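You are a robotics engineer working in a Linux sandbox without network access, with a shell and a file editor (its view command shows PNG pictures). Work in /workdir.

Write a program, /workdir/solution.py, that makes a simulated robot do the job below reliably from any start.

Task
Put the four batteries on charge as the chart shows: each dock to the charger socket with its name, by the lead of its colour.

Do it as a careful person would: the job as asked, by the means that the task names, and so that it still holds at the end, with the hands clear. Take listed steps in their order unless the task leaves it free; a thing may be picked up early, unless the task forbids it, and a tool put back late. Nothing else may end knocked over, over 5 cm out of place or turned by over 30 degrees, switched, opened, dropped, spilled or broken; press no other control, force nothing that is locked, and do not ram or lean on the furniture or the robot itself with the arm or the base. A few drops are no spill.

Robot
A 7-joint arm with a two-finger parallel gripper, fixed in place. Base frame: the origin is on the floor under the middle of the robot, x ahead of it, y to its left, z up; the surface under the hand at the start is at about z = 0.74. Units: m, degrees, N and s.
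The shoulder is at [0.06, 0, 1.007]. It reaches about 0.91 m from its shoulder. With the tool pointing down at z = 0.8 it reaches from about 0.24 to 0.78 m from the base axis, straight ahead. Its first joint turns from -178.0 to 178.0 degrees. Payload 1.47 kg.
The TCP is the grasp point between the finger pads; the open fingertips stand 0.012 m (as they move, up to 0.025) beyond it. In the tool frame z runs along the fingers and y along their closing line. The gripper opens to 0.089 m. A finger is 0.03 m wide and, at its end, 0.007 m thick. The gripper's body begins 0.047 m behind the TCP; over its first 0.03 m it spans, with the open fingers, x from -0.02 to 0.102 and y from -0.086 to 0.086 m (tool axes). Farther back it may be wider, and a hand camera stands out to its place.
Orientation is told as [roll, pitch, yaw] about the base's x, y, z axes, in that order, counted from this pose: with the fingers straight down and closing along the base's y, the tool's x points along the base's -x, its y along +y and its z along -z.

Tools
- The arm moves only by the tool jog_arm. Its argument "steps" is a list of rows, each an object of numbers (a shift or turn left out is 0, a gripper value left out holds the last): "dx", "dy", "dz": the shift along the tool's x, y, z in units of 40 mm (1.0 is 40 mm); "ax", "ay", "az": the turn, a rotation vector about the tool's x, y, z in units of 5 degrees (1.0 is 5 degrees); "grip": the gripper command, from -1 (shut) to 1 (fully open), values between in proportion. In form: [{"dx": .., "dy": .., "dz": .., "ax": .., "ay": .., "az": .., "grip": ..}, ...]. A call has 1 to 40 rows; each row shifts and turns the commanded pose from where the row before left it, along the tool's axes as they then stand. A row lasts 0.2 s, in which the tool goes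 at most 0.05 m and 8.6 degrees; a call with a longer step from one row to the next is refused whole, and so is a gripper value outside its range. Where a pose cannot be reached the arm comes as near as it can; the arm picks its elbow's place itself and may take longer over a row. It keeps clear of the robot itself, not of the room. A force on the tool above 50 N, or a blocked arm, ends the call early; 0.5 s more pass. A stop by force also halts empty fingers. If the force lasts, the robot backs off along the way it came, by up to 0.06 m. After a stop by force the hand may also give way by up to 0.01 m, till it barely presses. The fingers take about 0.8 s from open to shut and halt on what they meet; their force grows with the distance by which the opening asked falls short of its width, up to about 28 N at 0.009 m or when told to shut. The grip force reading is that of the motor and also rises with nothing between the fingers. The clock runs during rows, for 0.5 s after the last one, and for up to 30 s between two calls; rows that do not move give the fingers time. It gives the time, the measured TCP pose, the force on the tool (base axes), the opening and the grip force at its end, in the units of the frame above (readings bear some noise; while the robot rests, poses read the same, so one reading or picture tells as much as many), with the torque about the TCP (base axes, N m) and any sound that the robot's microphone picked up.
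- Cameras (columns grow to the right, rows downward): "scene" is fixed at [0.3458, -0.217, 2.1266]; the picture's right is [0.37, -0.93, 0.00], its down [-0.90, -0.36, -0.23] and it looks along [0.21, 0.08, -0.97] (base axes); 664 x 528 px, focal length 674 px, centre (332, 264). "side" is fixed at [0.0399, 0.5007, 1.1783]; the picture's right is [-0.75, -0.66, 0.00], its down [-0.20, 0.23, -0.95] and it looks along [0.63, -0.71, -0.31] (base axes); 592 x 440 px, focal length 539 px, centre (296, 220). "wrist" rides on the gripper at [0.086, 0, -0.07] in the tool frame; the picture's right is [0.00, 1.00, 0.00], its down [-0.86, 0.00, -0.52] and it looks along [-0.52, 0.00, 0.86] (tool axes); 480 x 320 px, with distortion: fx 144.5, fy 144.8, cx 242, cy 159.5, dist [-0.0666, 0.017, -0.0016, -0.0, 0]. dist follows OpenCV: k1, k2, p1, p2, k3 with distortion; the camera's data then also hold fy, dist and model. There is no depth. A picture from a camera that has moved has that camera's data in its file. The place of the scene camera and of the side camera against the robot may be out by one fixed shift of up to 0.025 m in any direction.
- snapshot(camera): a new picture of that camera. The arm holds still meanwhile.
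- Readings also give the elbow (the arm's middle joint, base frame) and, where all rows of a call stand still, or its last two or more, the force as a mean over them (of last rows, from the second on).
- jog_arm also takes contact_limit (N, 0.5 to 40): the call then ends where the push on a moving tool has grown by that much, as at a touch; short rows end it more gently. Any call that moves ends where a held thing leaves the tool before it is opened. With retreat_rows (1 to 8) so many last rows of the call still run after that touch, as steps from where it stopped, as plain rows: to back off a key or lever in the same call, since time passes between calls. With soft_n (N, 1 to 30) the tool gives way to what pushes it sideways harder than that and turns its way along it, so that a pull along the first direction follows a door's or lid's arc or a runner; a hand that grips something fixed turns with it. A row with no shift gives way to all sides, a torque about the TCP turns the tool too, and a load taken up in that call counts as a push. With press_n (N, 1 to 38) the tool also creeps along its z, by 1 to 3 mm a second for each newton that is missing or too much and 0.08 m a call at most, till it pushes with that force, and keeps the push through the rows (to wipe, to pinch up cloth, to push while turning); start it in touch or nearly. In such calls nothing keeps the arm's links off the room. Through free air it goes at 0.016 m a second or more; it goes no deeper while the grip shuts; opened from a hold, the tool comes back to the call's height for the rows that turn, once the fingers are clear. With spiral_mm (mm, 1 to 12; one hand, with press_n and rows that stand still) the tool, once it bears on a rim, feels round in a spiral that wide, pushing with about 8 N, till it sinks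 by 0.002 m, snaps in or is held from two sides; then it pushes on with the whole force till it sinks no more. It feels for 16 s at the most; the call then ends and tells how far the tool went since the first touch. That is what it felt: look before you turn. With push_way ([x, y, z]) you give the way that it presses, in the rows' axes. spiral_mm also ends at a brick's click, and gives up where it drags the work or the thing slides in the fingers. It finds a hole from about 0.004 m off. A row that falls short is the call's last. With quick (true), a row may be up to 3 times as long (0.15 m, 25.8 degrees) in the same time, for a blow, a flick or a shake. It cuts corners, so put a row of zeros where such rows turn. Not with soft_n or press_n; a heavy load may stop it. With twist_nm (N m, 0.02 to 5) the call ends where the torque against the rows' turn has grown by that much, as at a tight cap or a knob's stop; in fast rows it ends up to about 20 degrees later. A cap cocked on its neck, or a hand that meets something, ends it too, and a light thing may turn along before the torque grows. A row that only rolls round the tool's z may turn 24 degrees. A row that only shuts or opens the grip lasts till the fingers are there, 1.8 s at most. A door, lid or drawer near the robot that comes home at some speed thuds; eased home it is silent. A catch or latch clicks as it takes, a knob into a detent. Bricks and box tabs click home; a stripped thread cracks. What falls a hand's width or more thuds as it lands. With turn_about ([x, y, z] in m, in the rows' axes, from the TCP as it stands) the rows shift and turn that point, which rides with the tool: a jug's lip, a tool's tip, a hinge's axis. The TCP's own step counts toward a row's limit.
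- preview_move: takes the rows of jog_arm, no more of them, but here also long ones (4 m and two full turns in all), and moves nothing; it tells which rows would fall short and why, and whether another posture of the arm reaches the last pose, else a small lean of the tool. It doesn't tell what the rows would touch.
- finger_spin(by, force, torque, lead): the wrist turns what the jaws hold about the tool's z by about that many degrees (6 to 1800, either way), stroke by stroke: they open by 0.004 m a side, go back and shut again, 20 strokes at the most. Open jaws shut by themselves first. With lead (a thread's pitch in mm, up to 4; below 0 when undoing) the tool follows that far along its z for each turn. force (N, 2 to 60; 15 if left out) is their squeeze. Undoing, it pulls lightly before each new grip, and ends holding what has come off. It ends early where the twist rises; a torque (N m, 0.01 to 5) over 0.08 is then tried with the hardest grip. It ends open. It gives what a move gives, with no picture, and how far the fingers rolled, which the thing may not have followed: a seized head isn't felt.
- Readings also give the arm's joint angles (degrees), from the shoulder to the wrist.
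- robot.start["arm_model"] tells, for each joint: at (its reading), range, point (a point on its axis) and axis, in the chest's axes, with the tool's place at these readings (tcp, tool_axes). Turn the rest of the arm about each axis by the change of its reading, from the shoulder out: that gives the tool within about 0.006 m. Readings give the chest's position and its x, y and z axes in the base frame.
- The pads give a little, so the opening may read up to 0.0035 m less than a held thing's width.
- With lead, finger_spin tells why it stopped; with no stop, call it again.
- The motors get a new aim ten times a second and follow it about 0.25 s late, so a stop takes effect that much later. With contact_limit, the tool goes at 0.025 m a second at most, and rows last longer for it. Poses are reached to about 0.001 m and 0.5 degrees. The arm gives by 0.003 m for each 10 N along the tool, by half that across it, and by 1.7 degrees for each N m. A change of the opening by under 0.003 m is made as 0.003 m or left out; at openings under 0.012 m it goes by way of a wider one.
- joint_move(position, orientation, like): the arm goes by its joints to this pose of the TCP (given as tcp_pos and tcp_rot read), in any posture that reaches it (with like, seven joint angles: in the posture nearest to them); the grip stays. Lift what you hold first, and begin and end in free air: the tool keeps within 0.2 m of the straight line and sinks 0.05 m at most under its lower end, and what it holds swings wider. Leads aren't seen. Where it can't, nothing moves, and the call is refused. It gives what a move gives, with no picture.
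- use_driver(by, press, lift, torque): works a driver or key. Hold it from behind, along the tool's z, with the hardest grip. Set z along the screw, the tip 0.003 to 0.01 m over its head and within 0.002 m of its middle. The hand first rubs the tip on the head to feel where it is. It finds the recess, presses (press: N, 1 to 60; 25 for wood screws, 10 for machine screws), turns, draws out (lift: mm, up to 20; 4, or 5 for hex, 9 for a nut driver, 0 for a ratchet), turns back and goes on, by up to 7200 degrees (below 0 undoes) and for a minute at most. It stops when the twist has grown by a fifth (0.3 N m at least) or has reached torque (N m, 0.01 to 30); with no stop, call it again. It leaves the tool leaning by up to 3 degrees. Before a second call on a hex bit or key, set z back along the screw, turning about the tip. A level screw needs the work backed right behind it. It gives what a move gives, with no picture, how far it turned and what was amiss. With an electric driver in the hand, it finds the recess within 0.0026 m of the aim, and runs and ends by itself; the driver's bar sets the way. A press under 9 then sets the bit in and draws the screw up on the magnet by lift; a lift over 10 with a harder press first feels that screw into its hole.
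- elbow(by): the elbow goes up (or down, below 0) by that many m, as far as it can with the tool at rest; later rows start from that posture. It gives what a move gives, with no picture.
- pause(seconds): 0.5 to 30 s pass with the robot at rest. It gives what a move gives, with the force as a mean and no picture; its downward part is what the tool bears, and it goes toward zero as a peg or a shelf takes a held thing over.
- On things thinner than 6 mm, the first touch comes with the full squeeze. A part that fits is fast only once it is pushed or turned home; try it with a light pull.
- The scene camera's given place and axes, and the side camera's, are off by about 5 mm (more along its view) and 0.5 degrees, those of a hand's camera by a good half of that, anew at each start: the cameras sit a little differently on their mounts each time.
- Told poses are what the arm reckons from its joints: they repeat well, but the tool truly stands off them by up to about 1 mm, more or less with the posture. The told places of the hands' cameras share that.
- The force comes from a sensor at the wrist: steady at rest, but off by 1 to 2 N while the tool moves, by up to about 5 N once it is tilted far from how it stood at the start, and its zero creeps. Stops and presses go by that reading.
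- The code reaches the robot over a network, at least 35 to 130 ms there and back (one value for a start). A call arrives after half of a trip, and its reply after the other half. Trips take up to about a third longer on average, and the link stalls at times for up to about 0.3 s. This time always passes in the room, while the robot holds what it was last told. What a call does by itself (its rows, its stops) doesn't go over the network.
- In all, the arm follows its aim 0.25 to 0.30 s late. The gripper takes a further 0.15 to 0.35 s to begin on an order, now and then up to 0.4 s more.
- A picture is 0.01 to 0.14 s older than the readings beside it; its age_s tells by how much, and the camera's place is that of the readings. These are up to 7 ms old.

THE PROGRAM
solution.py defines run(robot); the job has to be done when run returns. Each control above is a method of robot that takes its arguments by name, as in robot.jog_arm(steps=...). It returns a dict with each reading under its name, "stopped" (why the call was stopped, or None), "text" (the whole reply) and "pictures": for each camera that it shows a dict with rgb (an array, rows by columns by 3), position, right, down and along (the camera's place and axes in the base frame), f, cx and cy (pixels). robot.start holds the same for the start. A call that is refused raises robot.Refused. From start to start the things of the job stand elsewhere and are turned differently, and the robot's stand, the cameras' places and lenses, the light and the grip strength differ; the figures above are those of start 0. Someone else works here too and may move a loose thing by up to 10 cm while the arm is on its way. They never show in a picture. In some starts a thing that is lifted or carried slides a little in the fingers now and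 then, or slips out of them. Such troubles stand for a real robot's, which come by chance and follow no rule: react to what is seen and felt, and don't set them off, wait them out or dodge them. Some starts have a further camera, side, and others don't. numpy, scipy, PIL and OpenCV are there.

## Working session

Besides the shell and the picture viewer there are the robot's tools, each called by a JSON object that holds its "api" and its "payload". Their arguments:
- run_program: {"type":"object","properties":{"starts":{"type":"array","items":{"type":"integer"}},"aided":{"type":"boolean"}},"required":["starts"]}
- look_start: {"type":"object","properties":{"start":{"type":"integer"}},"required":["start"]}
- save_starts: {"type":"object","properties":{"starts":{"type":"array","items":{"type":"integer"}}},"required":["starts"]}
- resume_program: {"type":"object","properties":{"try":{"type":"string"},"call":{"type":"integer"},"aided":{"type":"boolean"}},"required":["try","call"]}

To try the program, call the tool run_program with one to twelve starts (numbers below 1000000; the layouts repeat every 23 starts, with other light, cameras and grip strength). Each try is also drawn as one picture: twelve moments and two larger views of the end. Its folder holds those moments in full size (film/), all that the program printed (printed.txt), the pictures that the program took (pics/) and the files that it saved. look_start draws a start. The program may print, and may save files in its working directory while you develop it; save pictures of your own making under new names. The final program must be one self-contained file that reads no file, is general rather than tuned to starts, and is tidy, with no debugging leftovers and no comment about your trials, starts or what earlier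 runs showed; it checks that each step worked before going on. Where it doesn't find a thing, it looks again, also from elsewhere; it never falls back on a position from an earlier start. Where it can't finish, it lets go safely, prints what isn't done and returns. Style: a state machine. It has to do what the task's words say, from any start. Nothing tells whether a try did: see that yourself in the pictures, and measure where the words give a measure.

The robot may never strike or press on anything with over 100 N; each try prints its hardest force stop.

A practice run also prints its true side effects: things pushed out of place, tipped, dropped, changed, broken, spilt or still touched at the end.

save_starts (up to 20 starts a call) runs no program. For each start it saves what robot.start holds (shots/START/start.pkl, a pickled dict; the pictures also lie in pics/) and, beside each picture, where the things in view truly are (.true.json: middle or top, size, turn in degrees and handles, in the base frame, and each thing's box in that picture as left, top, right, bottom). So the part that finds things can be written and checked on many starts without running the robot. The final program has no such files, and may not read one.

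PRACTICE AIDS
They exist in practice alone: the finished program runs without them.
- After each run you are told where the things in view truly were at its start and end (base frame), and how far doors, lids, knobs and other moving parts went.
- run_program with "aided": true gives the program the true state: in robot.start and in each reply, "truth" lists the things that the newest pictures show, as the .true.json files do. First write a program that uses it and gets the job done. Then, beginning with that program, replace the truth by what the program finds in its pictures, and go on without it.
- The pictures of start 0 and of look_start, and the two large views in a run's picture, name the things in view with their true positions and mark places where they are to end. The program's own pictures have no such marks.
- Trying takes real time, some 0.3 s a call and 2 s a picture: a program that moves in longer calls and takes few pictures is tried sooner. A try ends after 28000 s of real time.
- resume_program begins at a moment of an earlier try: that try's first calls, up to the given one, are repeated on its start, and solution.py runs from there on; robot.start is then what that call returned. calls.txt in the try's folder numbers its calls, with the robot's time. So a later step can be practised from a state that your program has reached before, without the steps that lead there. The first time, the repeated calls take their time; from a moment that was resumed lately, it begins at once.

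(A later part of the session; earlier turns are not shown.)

View /workdir/tmp/side.png

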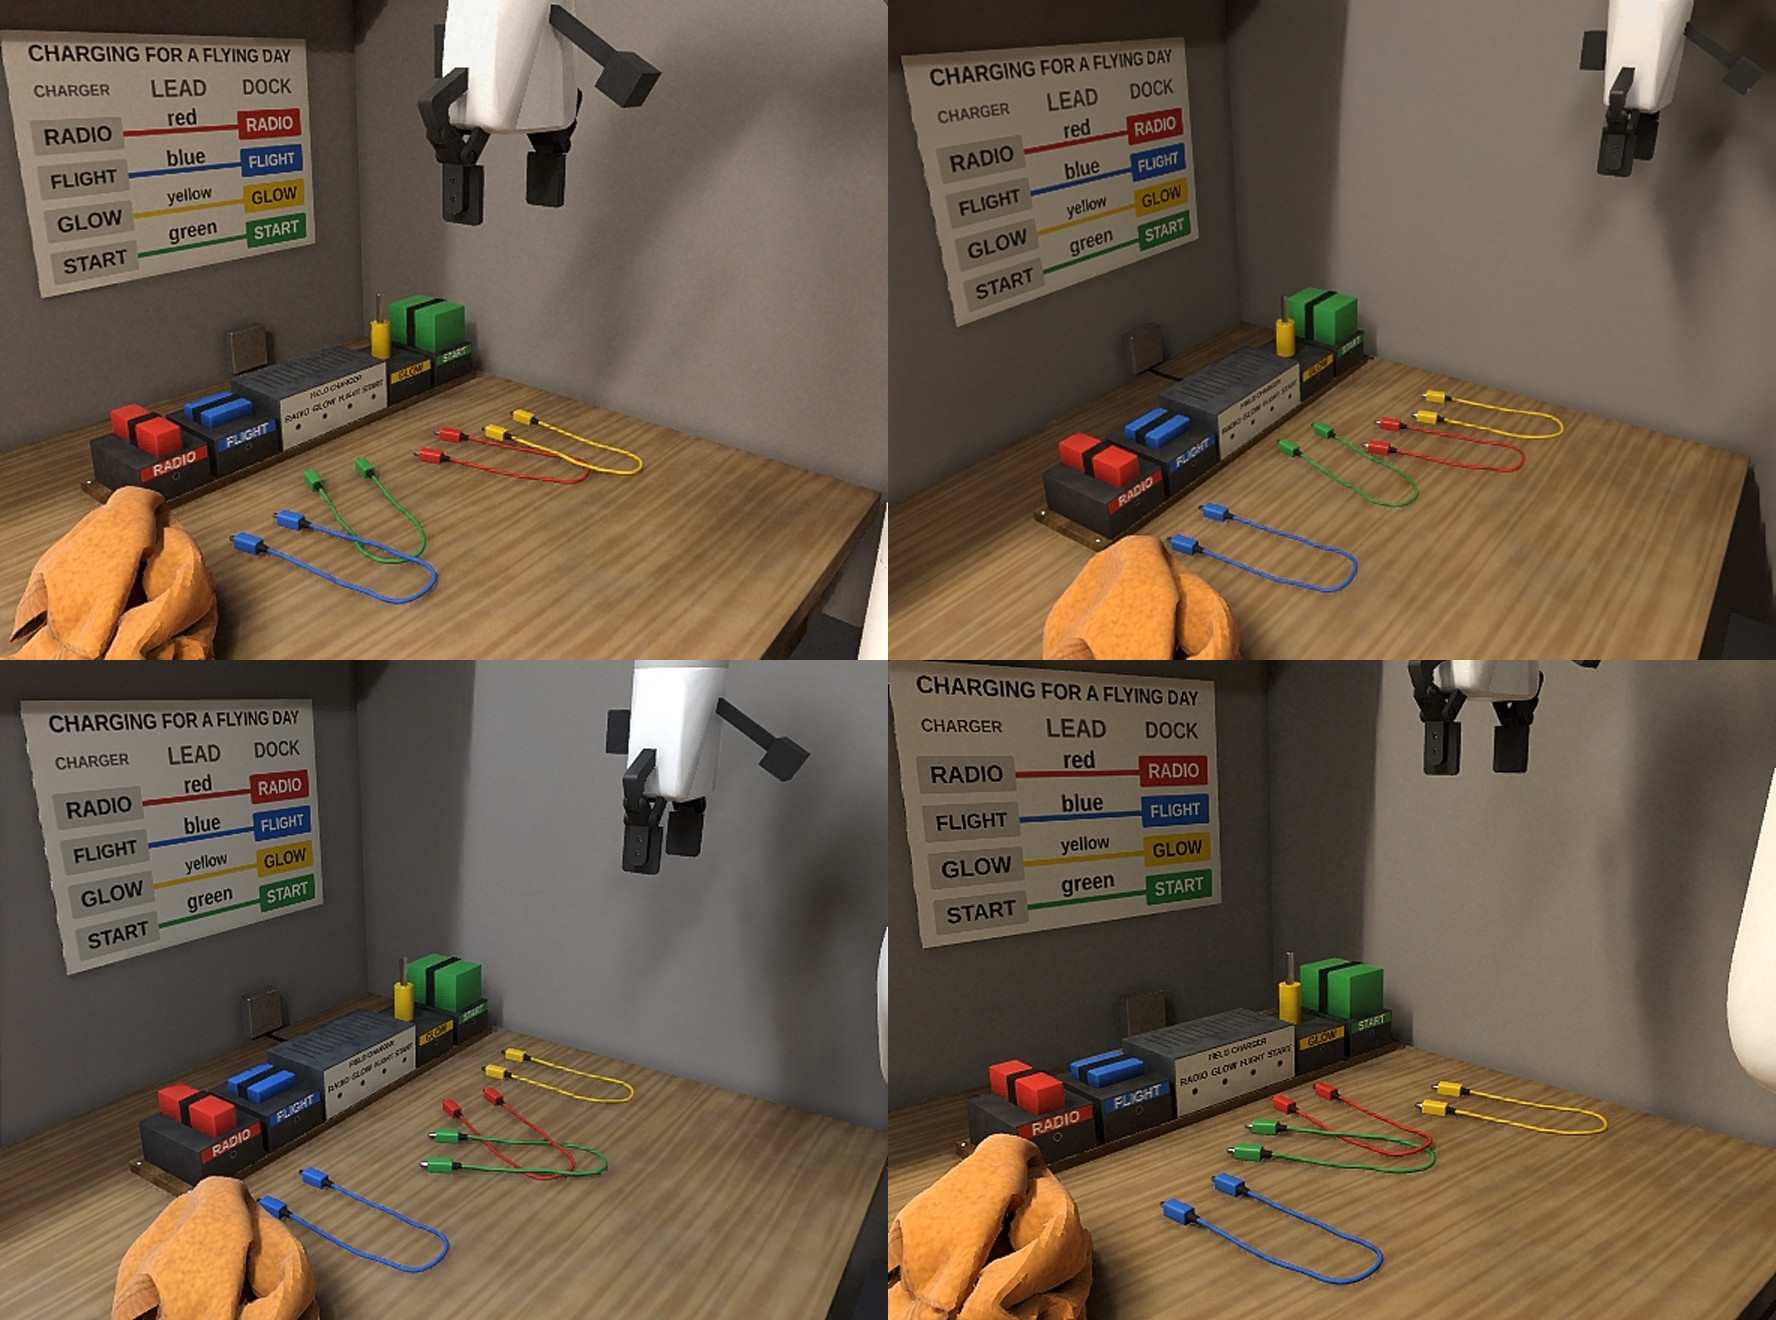

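{"api": "save_starts", "payload": {"starts": [12,13,14,15,16,17,18,19,20,21,22,23,24,25,26,27,28,29,30,31]}}

```text
shots/12: start.pkl, pics/000_scene.true.json, pics/000_wrist.true.json, pics/000_side.true.json
shots/13: start.pkl, pics/000_scene.true.json, pics/000_wrist.true.json, pics/000_side.true.json
shots/14: start.pkl, pics/000_scene.true.json, pics/000_wrist.true.json, pics/000_side.true.json
shots/15: start.pkl, pics/000_scene.true.json, pics/000_wrist.true.json, pics/000_side.true.json
shots/16: start.pkl, pics/000_scene.true.json, pics/000_wrist.true.json, pics/000_side.true.json
shots/17: start.pkl, pics/000_scene.true.json, pics/000_wrist.true.json, pics/000_side.true.json
shots/18: start.pkl, pics/000_scene.true.json, pics/000_wrist.true.json, pics/000_side.true.json
shots/19: start.pkl, pics/000_scene.true.json, pics/000_wrist.true.json, pics/000_side.true.json
shots/20: start.pkl, pics/000_scene.true.json, pics/000_wrist.true.json, pics/000_side.true.json
shots/21: start.pkl, pics/000_scene.true.json, pics/000_wrist.true.json, pics/000_side.true.json
shots/22: start.pkl, pics/000_scene.true.json, pics/000_wrist.true.json, pics/000_side.true.json
shots/23: start.pkl, pics/000_scene.true.json, pics/000_wrist.true.json, pics/000_side.true.json
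shots/24: start.pkl, pics/000_scene.true.json, pics/000_wrist.true.json, pics/000_side.true.json
shots/25: start.pkl, pics/000_scene.true.json, pics/000_wrist.true.json, pics/000_side.true.json
shots/26: start.pkl, pics/000_scene.true.json, pics/000_wrist.true.json, pics/000_side.true.json
shots/27: start.pkl, pics/000_scene.true.json, pics/000_wrist.true.json, pics/000_side.true.json
shots/28: start.pkl, pics/000_scene.true.json, pics/000_wrist.true.json, pics/000_side.true.json
shots/29: start.pkl, pics/000_scene.true.json, pics/000_wrist.true.json, pics/000_side.true.json
shots/30: start.pkl, pics/000_scene.true.json, pics/000_wrist.true.json, pics/000_side.true.json
shots/31: start.pkl, pics/000_scene.true.json, pics/000_wrist.true.json, pics/000_side.true.json
```

```bash
cd /workdir; cat > tmp/m3.py <<'E'
import pickle,cv2,numpy as np,sys,json
def proj(p,X):
    d=X-np.array(p['position']); z=d@p['along']
    return np.stack([p['cx']+p['f']*(d@p['right'])/z,p['cy']+p['f']*(d@p['down'])/z],-1)
ims=[]
for s in range(24):
    d=pickle.load(open(f'shots/{s}/start.pkl','rb'))
    p=d['pictures']['scene']
    xs=np.arange(1.05,0.30,-0.0025); ys=np.arange(0.45,-0.55,-0.0025)
    X=np.stack(np.broadcast_arrays(xs[:,None],ys[None,:],0.75),-1)
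    uv=proj(p,X).astype(np.float32)
    im=cv2.remap(p['rgb'],uv[...,0],uv[...,1],cv2.INTER_CUBIC)
    cv2.putText(im,str(s),(5,20),0,0.7,(255,255,255),2)
    for x in (0.6,0.7,0.8): cv2.line(im,(0,int((1.05-x)/0.0025)),(10,int((1.05-x)/0.0025)),(255,255,255))
    ims.append(im)
cv2.imwrite('tmp/top.png',np.vstack([np.hstack(ims[i:i+4]) for i in range(0,24,4)])[...,::-1])
E
python3 tmp/m3.py
```

```text
(no output)
```

View /workdir/tmp/top.png

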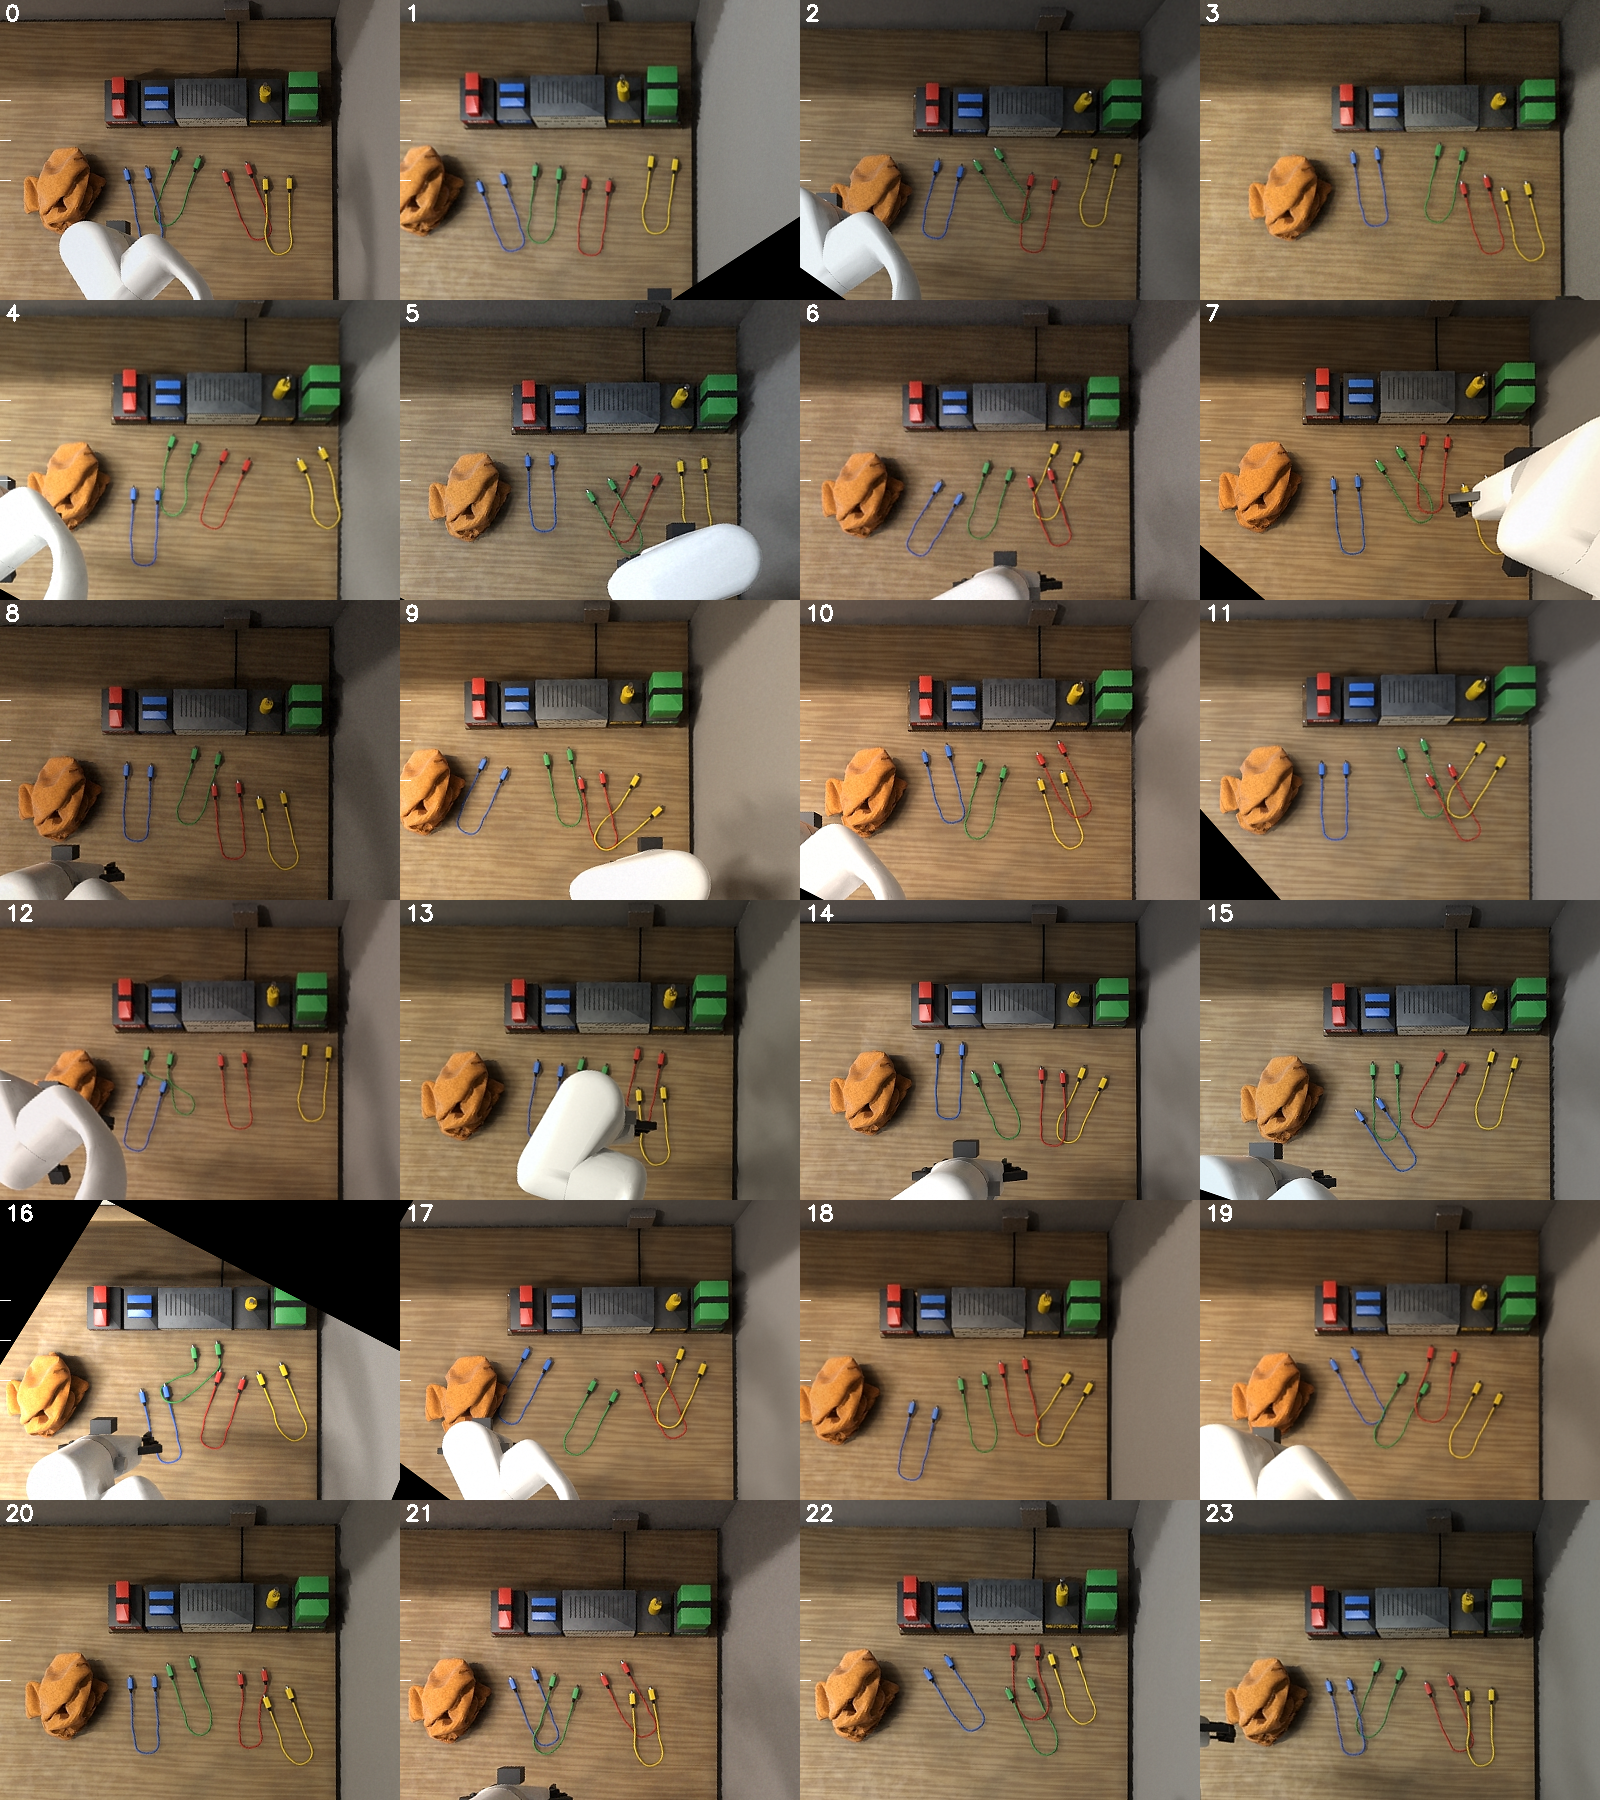

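```bash
cd /workdir; cat > tmp/m4.py <<'E'
import pickle,cv2,numpy as np,sys,json
def proj(p,X):
    d=X-np.array(p['position']); z=d@p['along']
    return np.stack([p['cx']+p['f']*(d@p['right'])/z,p['cy']+p['f']*(d@p['down'])/z],-1)
ims=[]
for s in range(32):
    d=pickle.load(open(f'shots/{s}/start.pkl','rb'))
    if 'side' not in d['pictures']: print(s,'noside'); continue
    p=d['pictures']['side']
    zs=np.arange(0.86,0.72,-0.001); ys=np.arange(0.35,-0.45,-0.001)
    X=np.stack(np.broadcast_arrays(0.735,ys[None,:],zs[:,None]),-1)
    uv=proj(p,X).astype(np.float32)
    im=cv2.remap(p['rgb'],uv[...,0],uv[...,1],cv2.INTER_CUBIC)
    im=np.clip(im*1.5,0,255).astype(np.uint8)
    cv2.putText(im,str(s),(5,20),0,0.7,(255,255,255),2)
    ims.append(im)
cv2.imwrite('tmp/front.png',np.vstack([np.hstack(ims[i:i+2]) for i in range(0,24,2)])[...,::-1])
E
python3 tmp/m4.py; python3 - <<'E'
import json,glob
names=set()
for f in glob.glob('/workdir/shots/*/pics/*.true.json'):
    for t in json.load(open(f))['things']: names.add(t['name'])
print(names)
E
```

```text
{'yellow plug', 'orange t-shirt', 'green lead', 'blue plug', 'yellow lead', 'green plug', 'red plug', 'red lead', 'blue lead'}
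```

View /workdir/tmp/front.png

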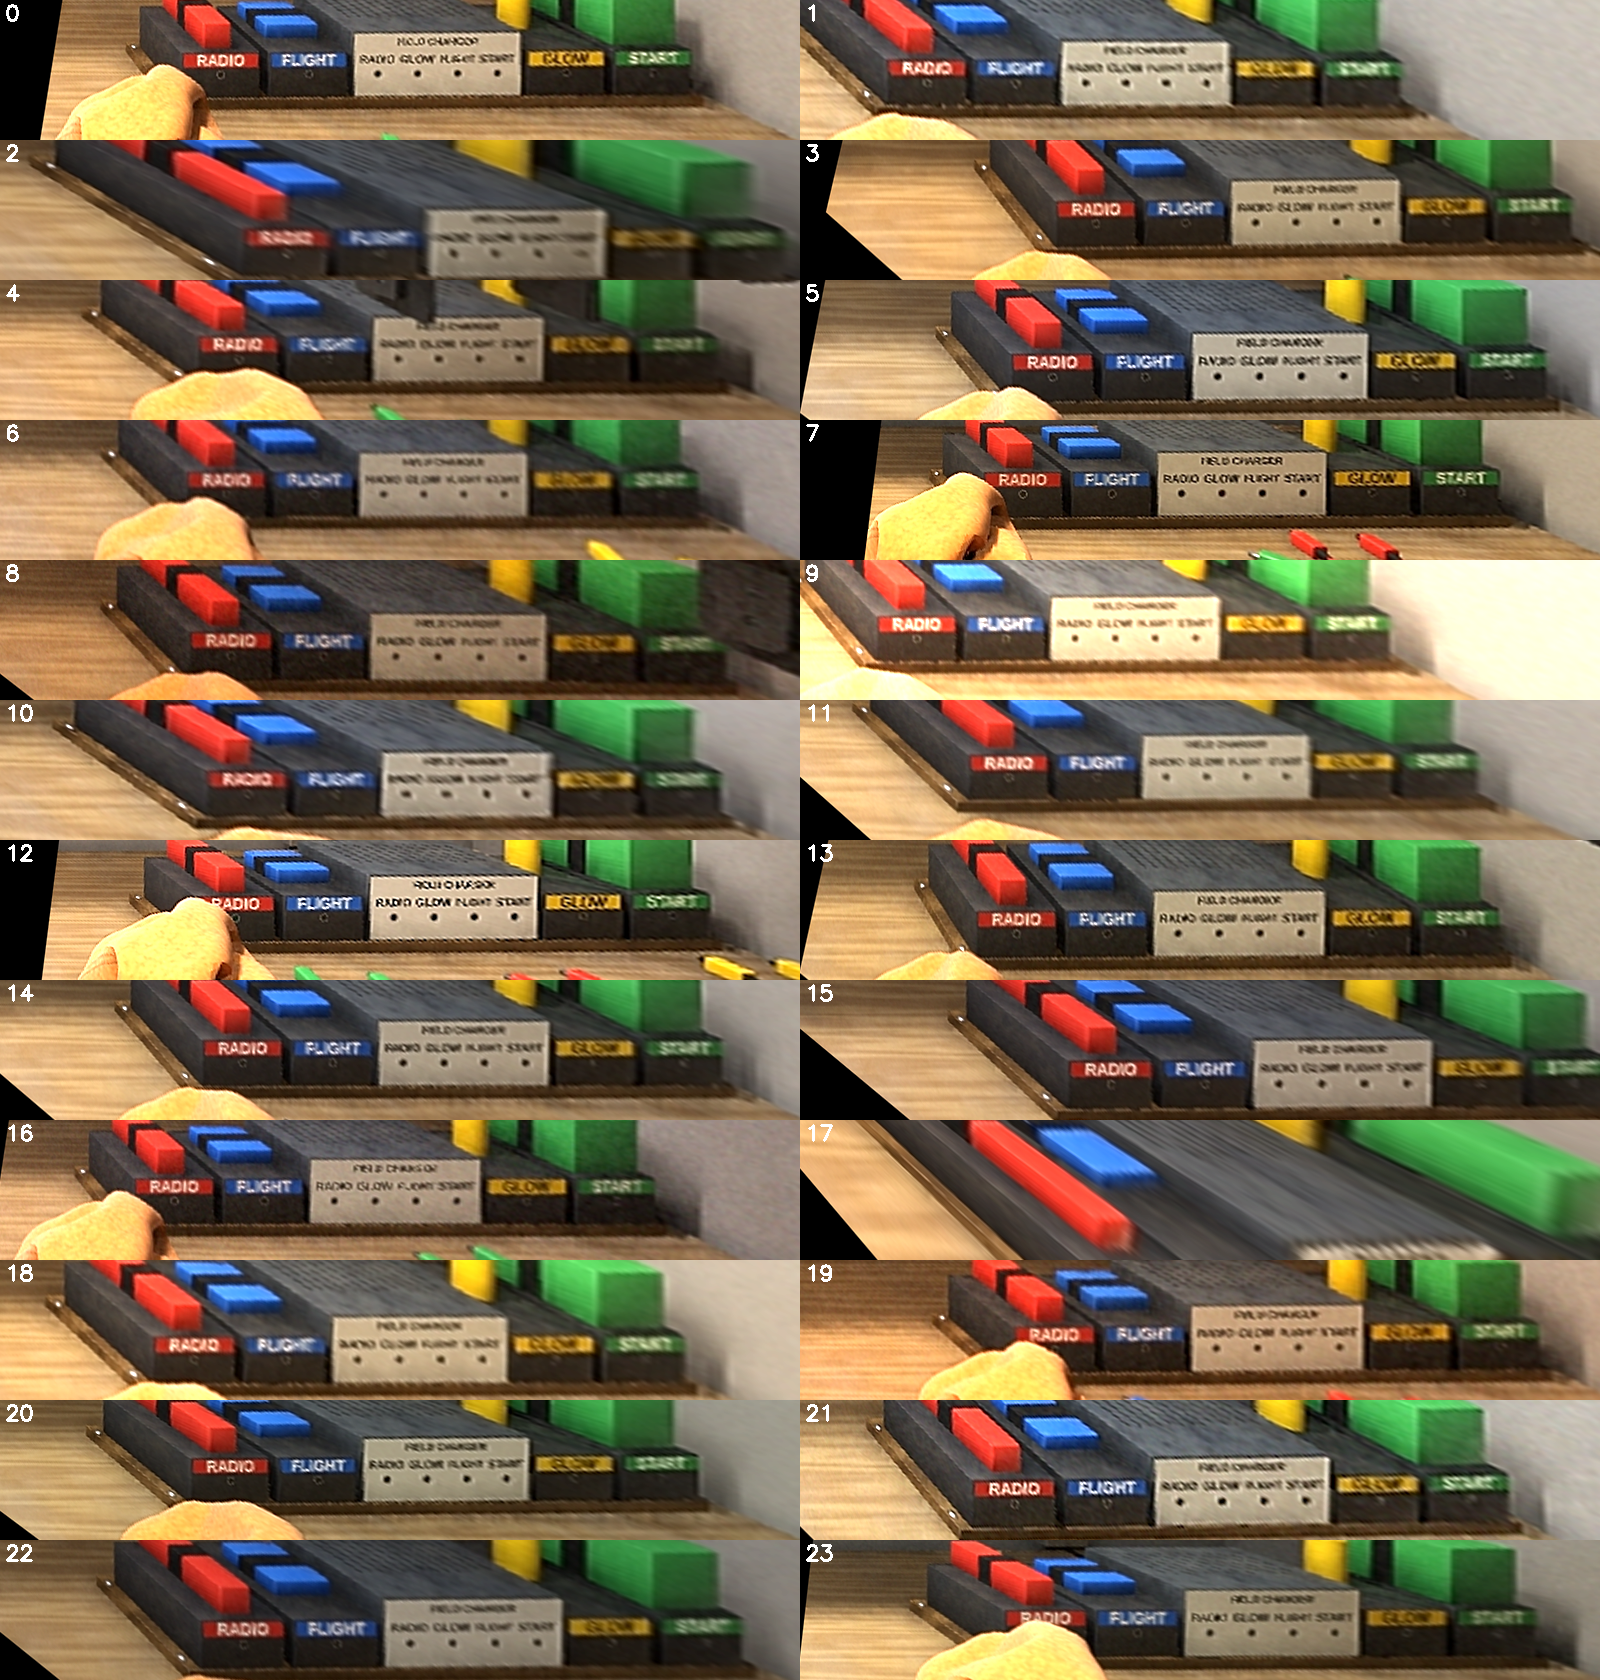

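```bash
cd /workdir; cat > tmp/m5.py <<'E'
import pickle,cv2,numpy as np,sys,json
from scipy.spatial.transform import Rotation as Ro
ims=[]
R0=np.diag([-1.,1,-1])
for s in range(32):
    d=pickle.load(open(f'shots/{s}/start.pkl','rb'))
    p=d['pictures']['wrist']
    R=Ro.from_euler('xyz',d['tcp_rot'],degrees=True).as_matrix()@R0
    print(s,np.round(R.T@(p['position']-d['tcp_pos']),4),np.round(R.T@p['along'],4),np.round(R.T@p['right'],4),p['f'],p['fy'],p['cx'],p['cy'],p['dist'],d['width'])
    ims.append(p['rgb'])
cv2.imwrite('tmp/wr.png',np.vstack([np.hstack(ims[i:i+3]) for i in range(0,12,3)])[...,::-1])
E
python3 tmp/m5.py
```

```text
0 [ 0.0846  0.0003 -0.0701] [-5.158e-01 -6.000e-04  8.567e-01] [-1.7e-03  1.0e+00 -4.0e-04] 144.5 144.8 242.0 159.5 [-0.0666  0.017  -0.0016 -0.      0.    ] 0.0888
1 [ 0.0844  0.     -0.0695] [-5.161e-01 -2.000e-04  8.565e-01] [1.e-04 1.e+00 2.e-04] 144.5 144.8 242.0 159.5 [-0.0666  0.017  -0.0016 -0.      0.    ] 0.0888
2 [ 0.0876 -0.     -0.0697] [-5.179e-01  8.000e-04  8.554e-01] [-5.0e-04  1.0e+00 -1.4e-03] 144.5 144.8 242.0 159.5 [-0.0666  0.017  -0.0016 -0.      0.    ] 0.0888
3 [ 0.086  -0.0018 -0.0699] [-0.519   0.0012  0.8547] [ 1.5e-03  1.0e+00 -4.0e-04] 144.5 144.8 242.0 159.5 [-0.0666  0.017  -0.0016 -0.      0.    ] 0.0888
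4 [ 0.0847 -0.0005 -0.0696] [-5.184e-01  6.000e-04  8.552e-01] [ 5.e-04  1.e+00 -4.e-04] 144.5 144.8 242.0 159.5 [-0.0666  0.017  -0.0016 -0.      0.    ] 0.0888
5 [ 0.087  -0.0012 -0.0699] [-5.181e-01 -1.000e-04  8.553e-01] [1.e-03 1.e+00 7.e-04] 144.5 144.8 242.0 159.5 [-0.0666  0.017  -0.0016 -0.      0.    ] 0.0889
6 [ 0.085   0.0001 -0.0697] [-5.172e-01  1.000e-04  8.559e-01] [7.e-04 1.e+00 4.e-04] 144.5 144.8 242.0 159.5 [-0.0666  0.017  -0.0016 -0.      0.    ] 0.0887
7 [ 0.0845  0.0007 -0.0697] [-5.184e-01 -6.000e-04  8.552e-01] [-8.e-04  1.e+00  2.e-04] 144.5 144.8 242.0 159.5 [-0.0666  0.017  -0.0016 -0.      0.    ] 0.0889
8 [ 0.0864  0.0014 -0.0697] [-5.190e-01  3.000e-04  8.548e-01] [-1.e-03  1.e+00 -9.e-04] 144.5 144.8 242.0 159.5 [-0.0666  0.017  -0.0016 -0.      0.    ] 0.0888
9 [ 0.0853  0.0008 -0.0697] [-5.165e-01  7.000e-04  8.563e-01] [-0.001   1.     -0.0013] 144.5 144.8 242.0 159.5 [-0.0666  0.017  -0.0016 -0.      0.    ] 0.0889
10 [ 0.0856 -0.0012 -0.0699] [-5.179e-01 -1.000e-04  8.554e-01] [-2.e-04  1.e+00 -1.e-04] 144.5 144.8 242.0 159.5 [-0.0666  0.017  -0.0016 -0.      0.    ] 0.0889
11 [ 0.085   0.0013 -0.0697] [-0.5177  0.002   0.8556] [ 4.e-04  1.e+00 -2.e-03] 144.5 144.8 242.0 159.5 [-0.0666  0.017  -0.0016 -0.      0.    ] 0.0889
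12 [ 0.0852 -0.0009 -0.0699] [-5.182e-01 -6.000e-04  8.552e-01] [-2.e-04  1.e+00  5.e-04] 144.5 144.8 242.0 159.5 [-0.0666  0.017  -0.0016 -0.      0.    ] 0.0888
13 [ 0.0863  0.0014 -0.0696] [-5.174e-01  7.000e-04  8.558e-01] [ 1.e-04  1.e+00 -8.e-04] 144.5 144.8 242.0 159.5 [-0.0666  0.017  -0.0016 -0.      0.    ] 0.0887
14 [ 0.0854 -0.0013 -0.0697] [-5.174e-01  4.000e-04  8.557e-01] [-1.e-04  1.e+00 -5.e-04] 144.5 144.8 242.0 159.5 [-0.0666  0.017  -0.0016 -0.      0.    ] 0.0887
15 [ 0.0876  0.0002 -0.0697] [-5.157e-01  4.000e-04  8.567e-01] [-8.e-04  1.e+00 -9.e-04] 144.5 144.8 242.0 159.5 [-0.0666  0.017  -0.0016 -0.      0.    ] 0.0889
16 [ 0.0852  0.0011 -0.0696] [-5.176e-01  6.000e-04  8.556e-01] [-0.0012  1.     -0.0014] 144.5 144.8 242.0 159.5 [-0.0666  0.017  -0.0016 -0.      0.    ] 0.0888
17 [ 0.0877  0.     -0.0698] [-5.168e-01 -7.000e-04  8.562e-01] [-1.e-04  1.e+00  8.e-04] 144.5 144.8 242.0 159.5 [-0.0666  0.017  -0.0016 -0.      0.    ] 0.0888
18 [ 0.0871  0.0013 -0.0698] [-0.5175  0.0021  0.8557] [ 0.0011  1.     -0.0017] 144.5 144.8 242.0 159.5 [-0.0666  0.017  -0.0016 -0.      0.    ] 0.0888
19 [ 0.0867 -0.0017 -0.0697] [-5.173e-01  5.000e-04  8.559e-01] [ 3.e-04  1.e+00 -4.e-04] 144.5 144.8 242.0 159.5 [-0.0666  0.017  -0.0016 -0.      0.    ] 0.0889
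20 [ 0.0851 -0.0004 -0.0698] [-5.166e-01  1.000e-04  8.563e-01] [ 1.e-04  1.e+00 -0.e+00] 144.5 144.8 242.0 159.5 [-0.0666  0.017  -0.0016 -0.      0.    ] 0.0887
21 [ 0.0875 -0.0011 -0.0699] [-5.165e-01  4.000e-04  8.563e-01] [ 2.e-04  1.e+00 -4.e-04] 144.5 144.8 242.0 159.5 [-0.0666  0.017  -0.0016 -0.      0.    ] 0.0889
22 [ 0.0873  0.0017 -0.0698] [-5.167e-01 -1.000e-04  8.561e-01] [-9.e-04  1.e+00 -4.e-04] 144.5 144.8 242.0 159.5 [-0.0666  0.017  -0.0016 -0.      0.    ] 0.0888
23 [ 0.0876  0.0002 -0.07  ] [-0.5176 -0.0013  0.8556] [-9.0e-04  1.0e+00  1.1e-03] 144.5 144.8 242.0 159.5 [-0.0666  0.017  -0.0016 -0.      0.    ] 0.0888
24 [ 0.0853  0.0013 -0.0698] [-5.149e-01 -7.000e-04  8.573e-01] [-1.5e-03  1.0e+00 -2.0e-04] 144.5 144.8 242.0 159.5 [-0.0666  0.017  -0.0016 -0.      0.    ] 0.0889
25 [ 0.0876  0.0009 -0.0699] [-0.5165 -0.0018  0.8563] [-2.3e-03  1.0e+00  7.0e-04] 144.5 144.8 242.0 159.5 [-0.0666  0.017  -0.0016 -0.      0.    ] 0.0888
26 [ 0.0878 -0.0001 -0.0697] [-5.163e-01 -3.000e-04  8.564e-01] [-1.8e-03  1.0e+00 -7.0e-04] 144.5 144.8 242.0 159.5 [-0.0666  0.017  -0.0016 -0.      0.    ] 0.0887
27 [ 0.0848 -0.0001 -0.0697] [-5.186e-01  7.000e-04  8.550e-01] [1.5e-03 1.0e+00 1.0e-04] 144.5 144.8 242.0 159.5 [-0.0666  0.017  -0.0016 -0.      0.    ] 0.0888
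28 [ 0.0876 -0.0003 -0.0698] [-0.5169  0.001   0.8561] [-9.0e-04  1.0e+00 -1.7e-03] 144.5 144.8 242.0 159.5 [-0.0666  0.017  -0.0016 -0.      0.    ] 0.0888
29 [ 0.0879  0.     -0.0696] [-0.5182 -0.0014  0.8553] [0.0017 1.     0.0028] 144.5 144.8 242.0 159.5 [-0.0666  0.017  -0.0016 -0.      0.    ] 0.0889
30 [ 0.0852 -0.0008 -0.0699] [-5.173e-01 -2.000e-04  8.558e-01] [1.e-03 1.e+00 9.e-04] 144.5 144.8 242.0 159.5 [-0.0666  0.017  -0.0016 -0.      0.    ] 0.0889
31 [ 0.088  -0.0006 -0.0699] [-5.158e-01  4.000e-04  8.567e-01] [2.2e-03 1.0e+00 8.0e-04] 144.5 144.8 242.0 159.5 [-0.0666  0.017  -0.0016 -0.      0.    ] 0.0887
```

View /workdir/tmp/wr.png

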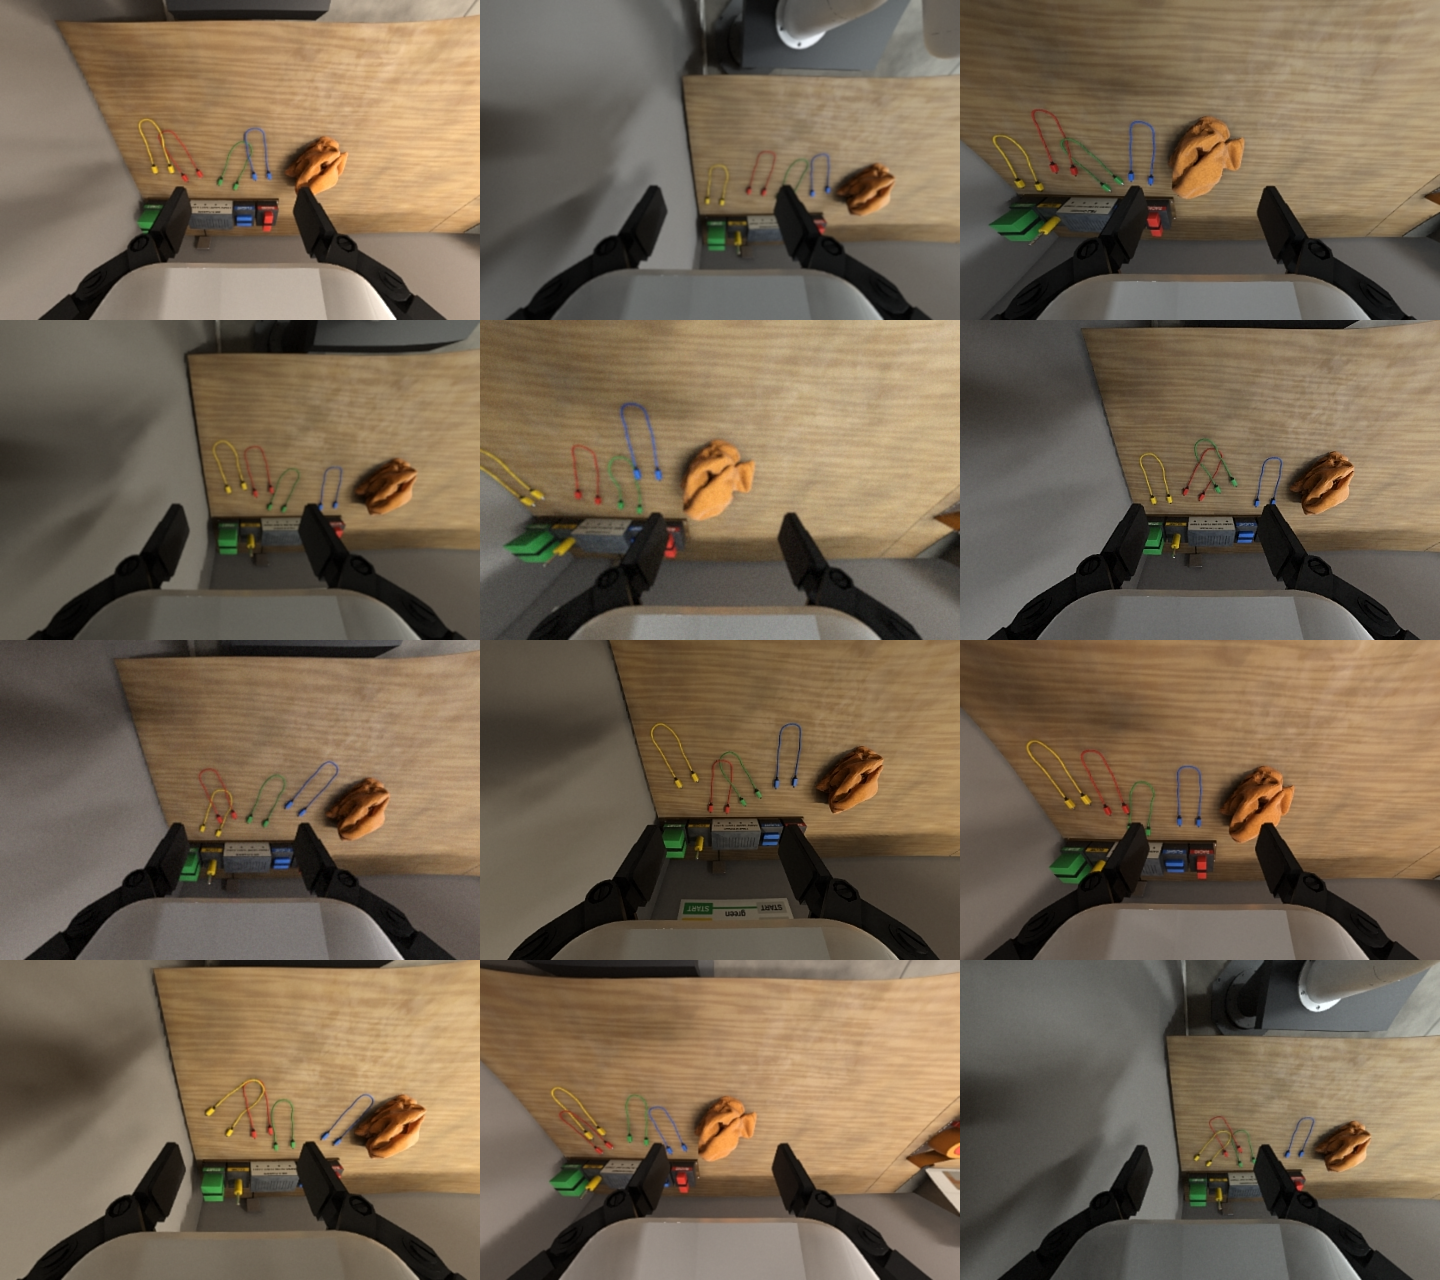

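```bash
cd /workdir; mkdir -p dev; cat > dev/base.py <<'E'
import pickle
import numpy as np, cv2
from scipy.spatial.transform import Rotation as Ro
R0=np.diag([-1.,1,-1])
def rot(axis,deg): return Ro.from_euler(axis,deg,degrees=True).as_matrix()
def hand(heading,tilt,flip=True,roll=0):
    R=rot('z',heading)@rot('x',roll)@rot('y',-tilt)@R0
    return R@rot('z',180) if flip else R
def rpy(R): return Ro.from_matrix(R@R0.T).as_euler('xyz',degrees=True).tolist()
class Arm:
    def __init__(s,robot):
        s.robot=robot; s.log=[]; s.take(robot.start); s.grip=1.0
    def take(s,r):
        s.r=r; s.p=np.array(r['tcp_pos']); s.R=rot('xyz',r['tcp_rot'])@R0; return r
    def rows(s,p0,R0_,p,R,step=0.04,turn=7):
        rv=Ro.from_matrix(R0_.T@R).as_rotvec()
        n=int(max(1,np.ceil(np.linalg.norm(p-p0)/step),np.ceil(np.degrees(np.linalg.norm(rv))/turn)))
        out=[]
        for i in range(n):
            Ri=R0_@Ro.from_rotvec(rv*i/n).as_matrix()
            d=Ri.T@(p-p0)/n/0.04; a=np.degrees(rv)/n/5
            out.append(dict(dx=float(d[0]),dy=float(d[1]),dz=float(d[2]),ax=float(a[0]),ay=float(a[1]),az=float(a[2]),grip=s.grip))
        return out
    def go(s,p,R=None,step=0.04,still=0,**kw):
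        R=s.R if R is None else R
        rows=s.rows(s.p,s.R,np.array(p,float),R,step)+[dict(grip=s.grip)]*still
        for i in range(0,len(rows),40):
            r=s.take(s.robot.jog_arm(steps=rows[i:i+40],**kw))
        print('go',np.round(p,4),'->',r['tcp_pos'],r['tcp_rot'],'F',r['contact_force'],'T',r['torque'],'w',r['width'],r['finger_force'],r['joint angles'],'t',r['time'],r['stopped'],list(r.get('pictures',{})))
        return r
    def jaws(s,w):
        s.grip=float(np.clip(2*w/0.089-1,-1,1))
        r=s.take(s.robot.jog_arm(steps=[dict(grip=s.grip)]*2))
        print('jaws',w,r['width'],r['finger_force'],r['time'],r['contact_force'])
        return r
    def snap(s,cam='wrist',tag=''):
        r=s.robot.snapshot(camera=cam)
        s.log.append(dict(tag=tag,cam=cam,pic=r['pictures'][cam],p=s.p.copy(),R=s.R.copy(),w=s.r['width'],q=s.r['joint angles'],truth=r.get('truth')))
        return r
    def save(s): pickle.dump(s.log,open('log.pkl','wb'))
E
cat > dev/e1.py <<'E'
def run(robot):
    a=Arm(robot)
    a.go([0.40,0.0,1.05])
    print(a.r['text'])
    R=hand(0,15)
    r=a.take(robot.joint_move(position=[0.45,-0.05,1.0],orientation=rpy(R),like=[-7,-10,0,100,0,80,0]))
    print(r['text'])
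    r=a.snap(); print(r['text'], r.keys())
    a.snap('scene'); a.snap('side')
    for p,t in [([0.50,-0.05,0.92],15),([0.55,-0.05,0.85],45),([0.62,-0.05,0.83],60),([0.66,-0.05,0.83],75),([0.66,0.12,0.83],70),([0.66,-0.22,0.83],70),([0.60,-0.05,0.81],15)]:
        a.go(p,hand(0,t),still=2); a.snap(); 
    a.snap('side')
    for w in [0.06,0.04,0.03,0.02,0.013,0]:
        a.jaws(w); a.snap()
    a.snap('side')
    for t in [0,5,10,15,20]:
        rows=a.rows(a.p,a.R,np.array([0.715,-0.33,0.80]),hand(0,t))
        print(t,robot.preview_move(steps=rows)['text'])
    a.save()
E
cat dev/base.py dev/e1.py > solution.py
```

```text
(no output)
```

{"api": "run_program", "payload": {"starts": [0], "aided": true}}

```text
start 0: the program ran to its end; ended at 29 s after 38 calls; force stops 0; side effects: none; picture: runs/003_start0/film.png
truly, at the start (base frame, m): red lead middle [0.501, -0.184, 0.743]; red plug middle [0.589, -0.12, 0.746], turned -70.0 degrees; red plug middle [0.608, -0.177, 0.746], turned -70.0 degrees; blue lead middle [0.497, 0.078, 0.744]; blue plug middle [0.596, 0.126, 0.746], turned -75.0 degrees; blue plug middle [0.599, 0.074, 0.747], turned -75.0 degrees; yellow lead middle [0.467, -0.249, 0.744]; yellow plug middle [0.57, -0.218, 0.747], turned -87.0 degrees; yellow plug middle [0.572, -0.277, 0.746], turned -90.0 degrees; green lead middle [0.538, 0.016, 0.743]; green plug middle [0.645, 0.008, 0.746], turned -110.0 degrees; green plug middle [0.624, -0.048, 0.746], turned -110.0 degrees; orange t-shirt middle [0.557, 0.274, 0.777], its own corners (two of the hem, then the upper outer ends) [[0.577, 0.219, 0.743], [0.54, 0.273, 0.741], [0.574, 0.367, 0.741], [0.607, 0.295, 0.741]], the middle of its top edge [0.574,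 0.313, 0.793], 17% lying open
truly, at the end (base frame, m): red lead middle [0.501, -0.184, 0.743]; red plug middle [0.589, -0.12, 0.746], turned -70.0 degrees; red plug middle [0.608, -0.177, 0.746], turned -70.0 degrees; blue lead middle [0.497, 0.078, 0.744]; blue plug middle [0.596, 0.126, 0.746], turned -75.0 degrees; blue plug middle [0.599, 0.074, 0.747], turned -75.0 degrees; yellow lead middle [0.467, -0.249, 0.744]; yellow plug middle [0.57, -0.218, 0.747], turned -87.0 degrees; yellow plug middle [0.572, -0.277, 0.746], turned -90.0 degrees; green lead middle [0.538, 0.016, 0.743]; green plug middle [0.645, 0.008, 0.746], turned -110.0 degrees; green plug middle [0.624, -0.048, 0.746], turned -110.0 degrees; orange t-shirt middle [0.557, 0.274, 0.777], its own corners (two of the hem, then the upper outer ends) [[0.577, 0.219, 0.743], [0.54, 0.273, 0.741], [0.574, 0.367, 0.741], [0.607, 0.295, 0.741]], the middle of its top edge [0.574, 0.313, 0.793], 17% lying open
0.054, -0.2249, 1.2009]
joints allow a turn about the tool's z of: [360.0, -70.0]
chest position: [-0.0001, 0.0, 1.007]
chest axes: [[1.0, 0.0, 0.0], [0.0, 1.0, 0.0], [0.0, 0.0, 1.0]]
time: 4.1
tcp_pos: [0.4499, -0.0502, 0.999]
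tcp_rot: [-0.1, 15.0, -179.9]
contact_force: [-0.1, -0.5, -0.7]
torque: [0.08, -0.05, 0.03]
width: 0.0888
finger_force: 0.1
joint angles: [-40.3, -30.9, 28.0, 141.1, 22.0, 53.7, -25.2]
elbow: [-0.008, 0.09, 1.2819]
chest position: [-0.0001, 0.0, 1.007]
chest axes: [[1.0, 0.0, 0.0], [0.0, 1.0, 0.0], [0.0, 0.0, 1.0]]
taken dict_keys(['stopped', 'text', 'taken', 'truth', 'pictures'])
go [ 0.5  -0.05  0.92] -> [0.4996, -0.0494, 0.9214] [-0.2, 15.0, -180.0] F [0.1, -0.2, -0.6] T [0.05, -0.01, 0.02] w 0.0888 0.0 [-43.0, -13.4, 35.7, 141.2, 16.8, 35.9, -19.5] t 5.9 None []
go [ 0.55 -0.05  0.85] -> [0.5504, -0.0515, 0.8496] [0.3, 45.0, 180.0] F [0.2, -1.4, -1.5] T [0.18, -0.15, 0.17] w 0.0888 0.0 [-73.6, 39.0, 79.4, 149.7, 45.7, -41.1, -65.3] t 8.7 None []
go [ 0.62 -0.05  0.83] -> [0.62, -0.0495, 0.8298] [0.0, 60.0, 180.0] F [0.0, -1.9, -1.7] T [0.19, -0.22, 0.29] w 0.0888 0.0 [-62.6, 61.5, 65.3, 140.3, 17.2, -58.2, -62.6] t 10.3 None []
go [ 0.66 -0.05  0.83] -> [0.6605, -0.0503, 0.8298] [1.0, 75.1, -179.0] F [-0.1, -2.4, -1.5] T [0.15, -0.24, 0.4] w 0.0888 0.1 [-59.2, 76.5, 59.5, 131.0, -6.6, -66.4, -61.8] t 12.0 None []
go [0.66 0.12 0.83] -> [0.6595, 0.1204, 0.831] [0.1, 69.8, -180.0] F [0.1, -2.3, -1.9] T [0.17, -0.27, 0.37] w 0.0888 0.1 [-32.3, 79.8, 66.5, 122.2, 14.1, -80.4, -66.6] t 14.0 None []
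go [ 0.66 -0.22  0.83] -> [0.6609, -0.2203, 0.8286] [-0.2, 70.1, 180.0] F [-0.1, -1.8, -1.6] T [0.15, -0.25, 0.3] w 0.0888 0.1 [-82.2, 74.1, 62.0, 125.4, -11.3, -37.5, -63.2] t 16.8 None []
go [ 0.6  -0.05  0.81] -> [0.5998, -0.0494, 0.8106] [-0.2, 15.0, -180.0] F [0.5, -0.3, -0.7] T [0.05, 0.05, 0.02] w 0.0888 0.0 [13.1, 20.3, -17.8, 125.4, 19.9, 21.2, -20.7] t 19.5 None []
jaws 0.06 0.06 0.2 21.1 [0.6, -0.4, -0.3]
jaws 0.04 0.0399 0.0 22.6 [0.5, -0.5, -0.3]
jaws 0.03 0.03 0.1 24.0 [0.5, -0.4, -0.3]
jaws 0.02 0.0201 0.0 25.4 [0.5, -0.5, -0.3]
jaws 0.013 0.0129 0.1 26.9 [0.6, -0.4, -0.2]
jaws 0 0.0 22.4 28.3 [0.5, -0.5, -0.3]
0 would fall short: row 8 (row 8: the arm is stretched; short by 0.01 m and 0.0 degrees; no clear posture reaches the last pose from here; it does with the tool turned by [-11.0, -11.0, 0.0] degrees about the base axes)
5 every row is in reach
10 every row is in reach
15 every row is in reach
20 every row is in reach
```

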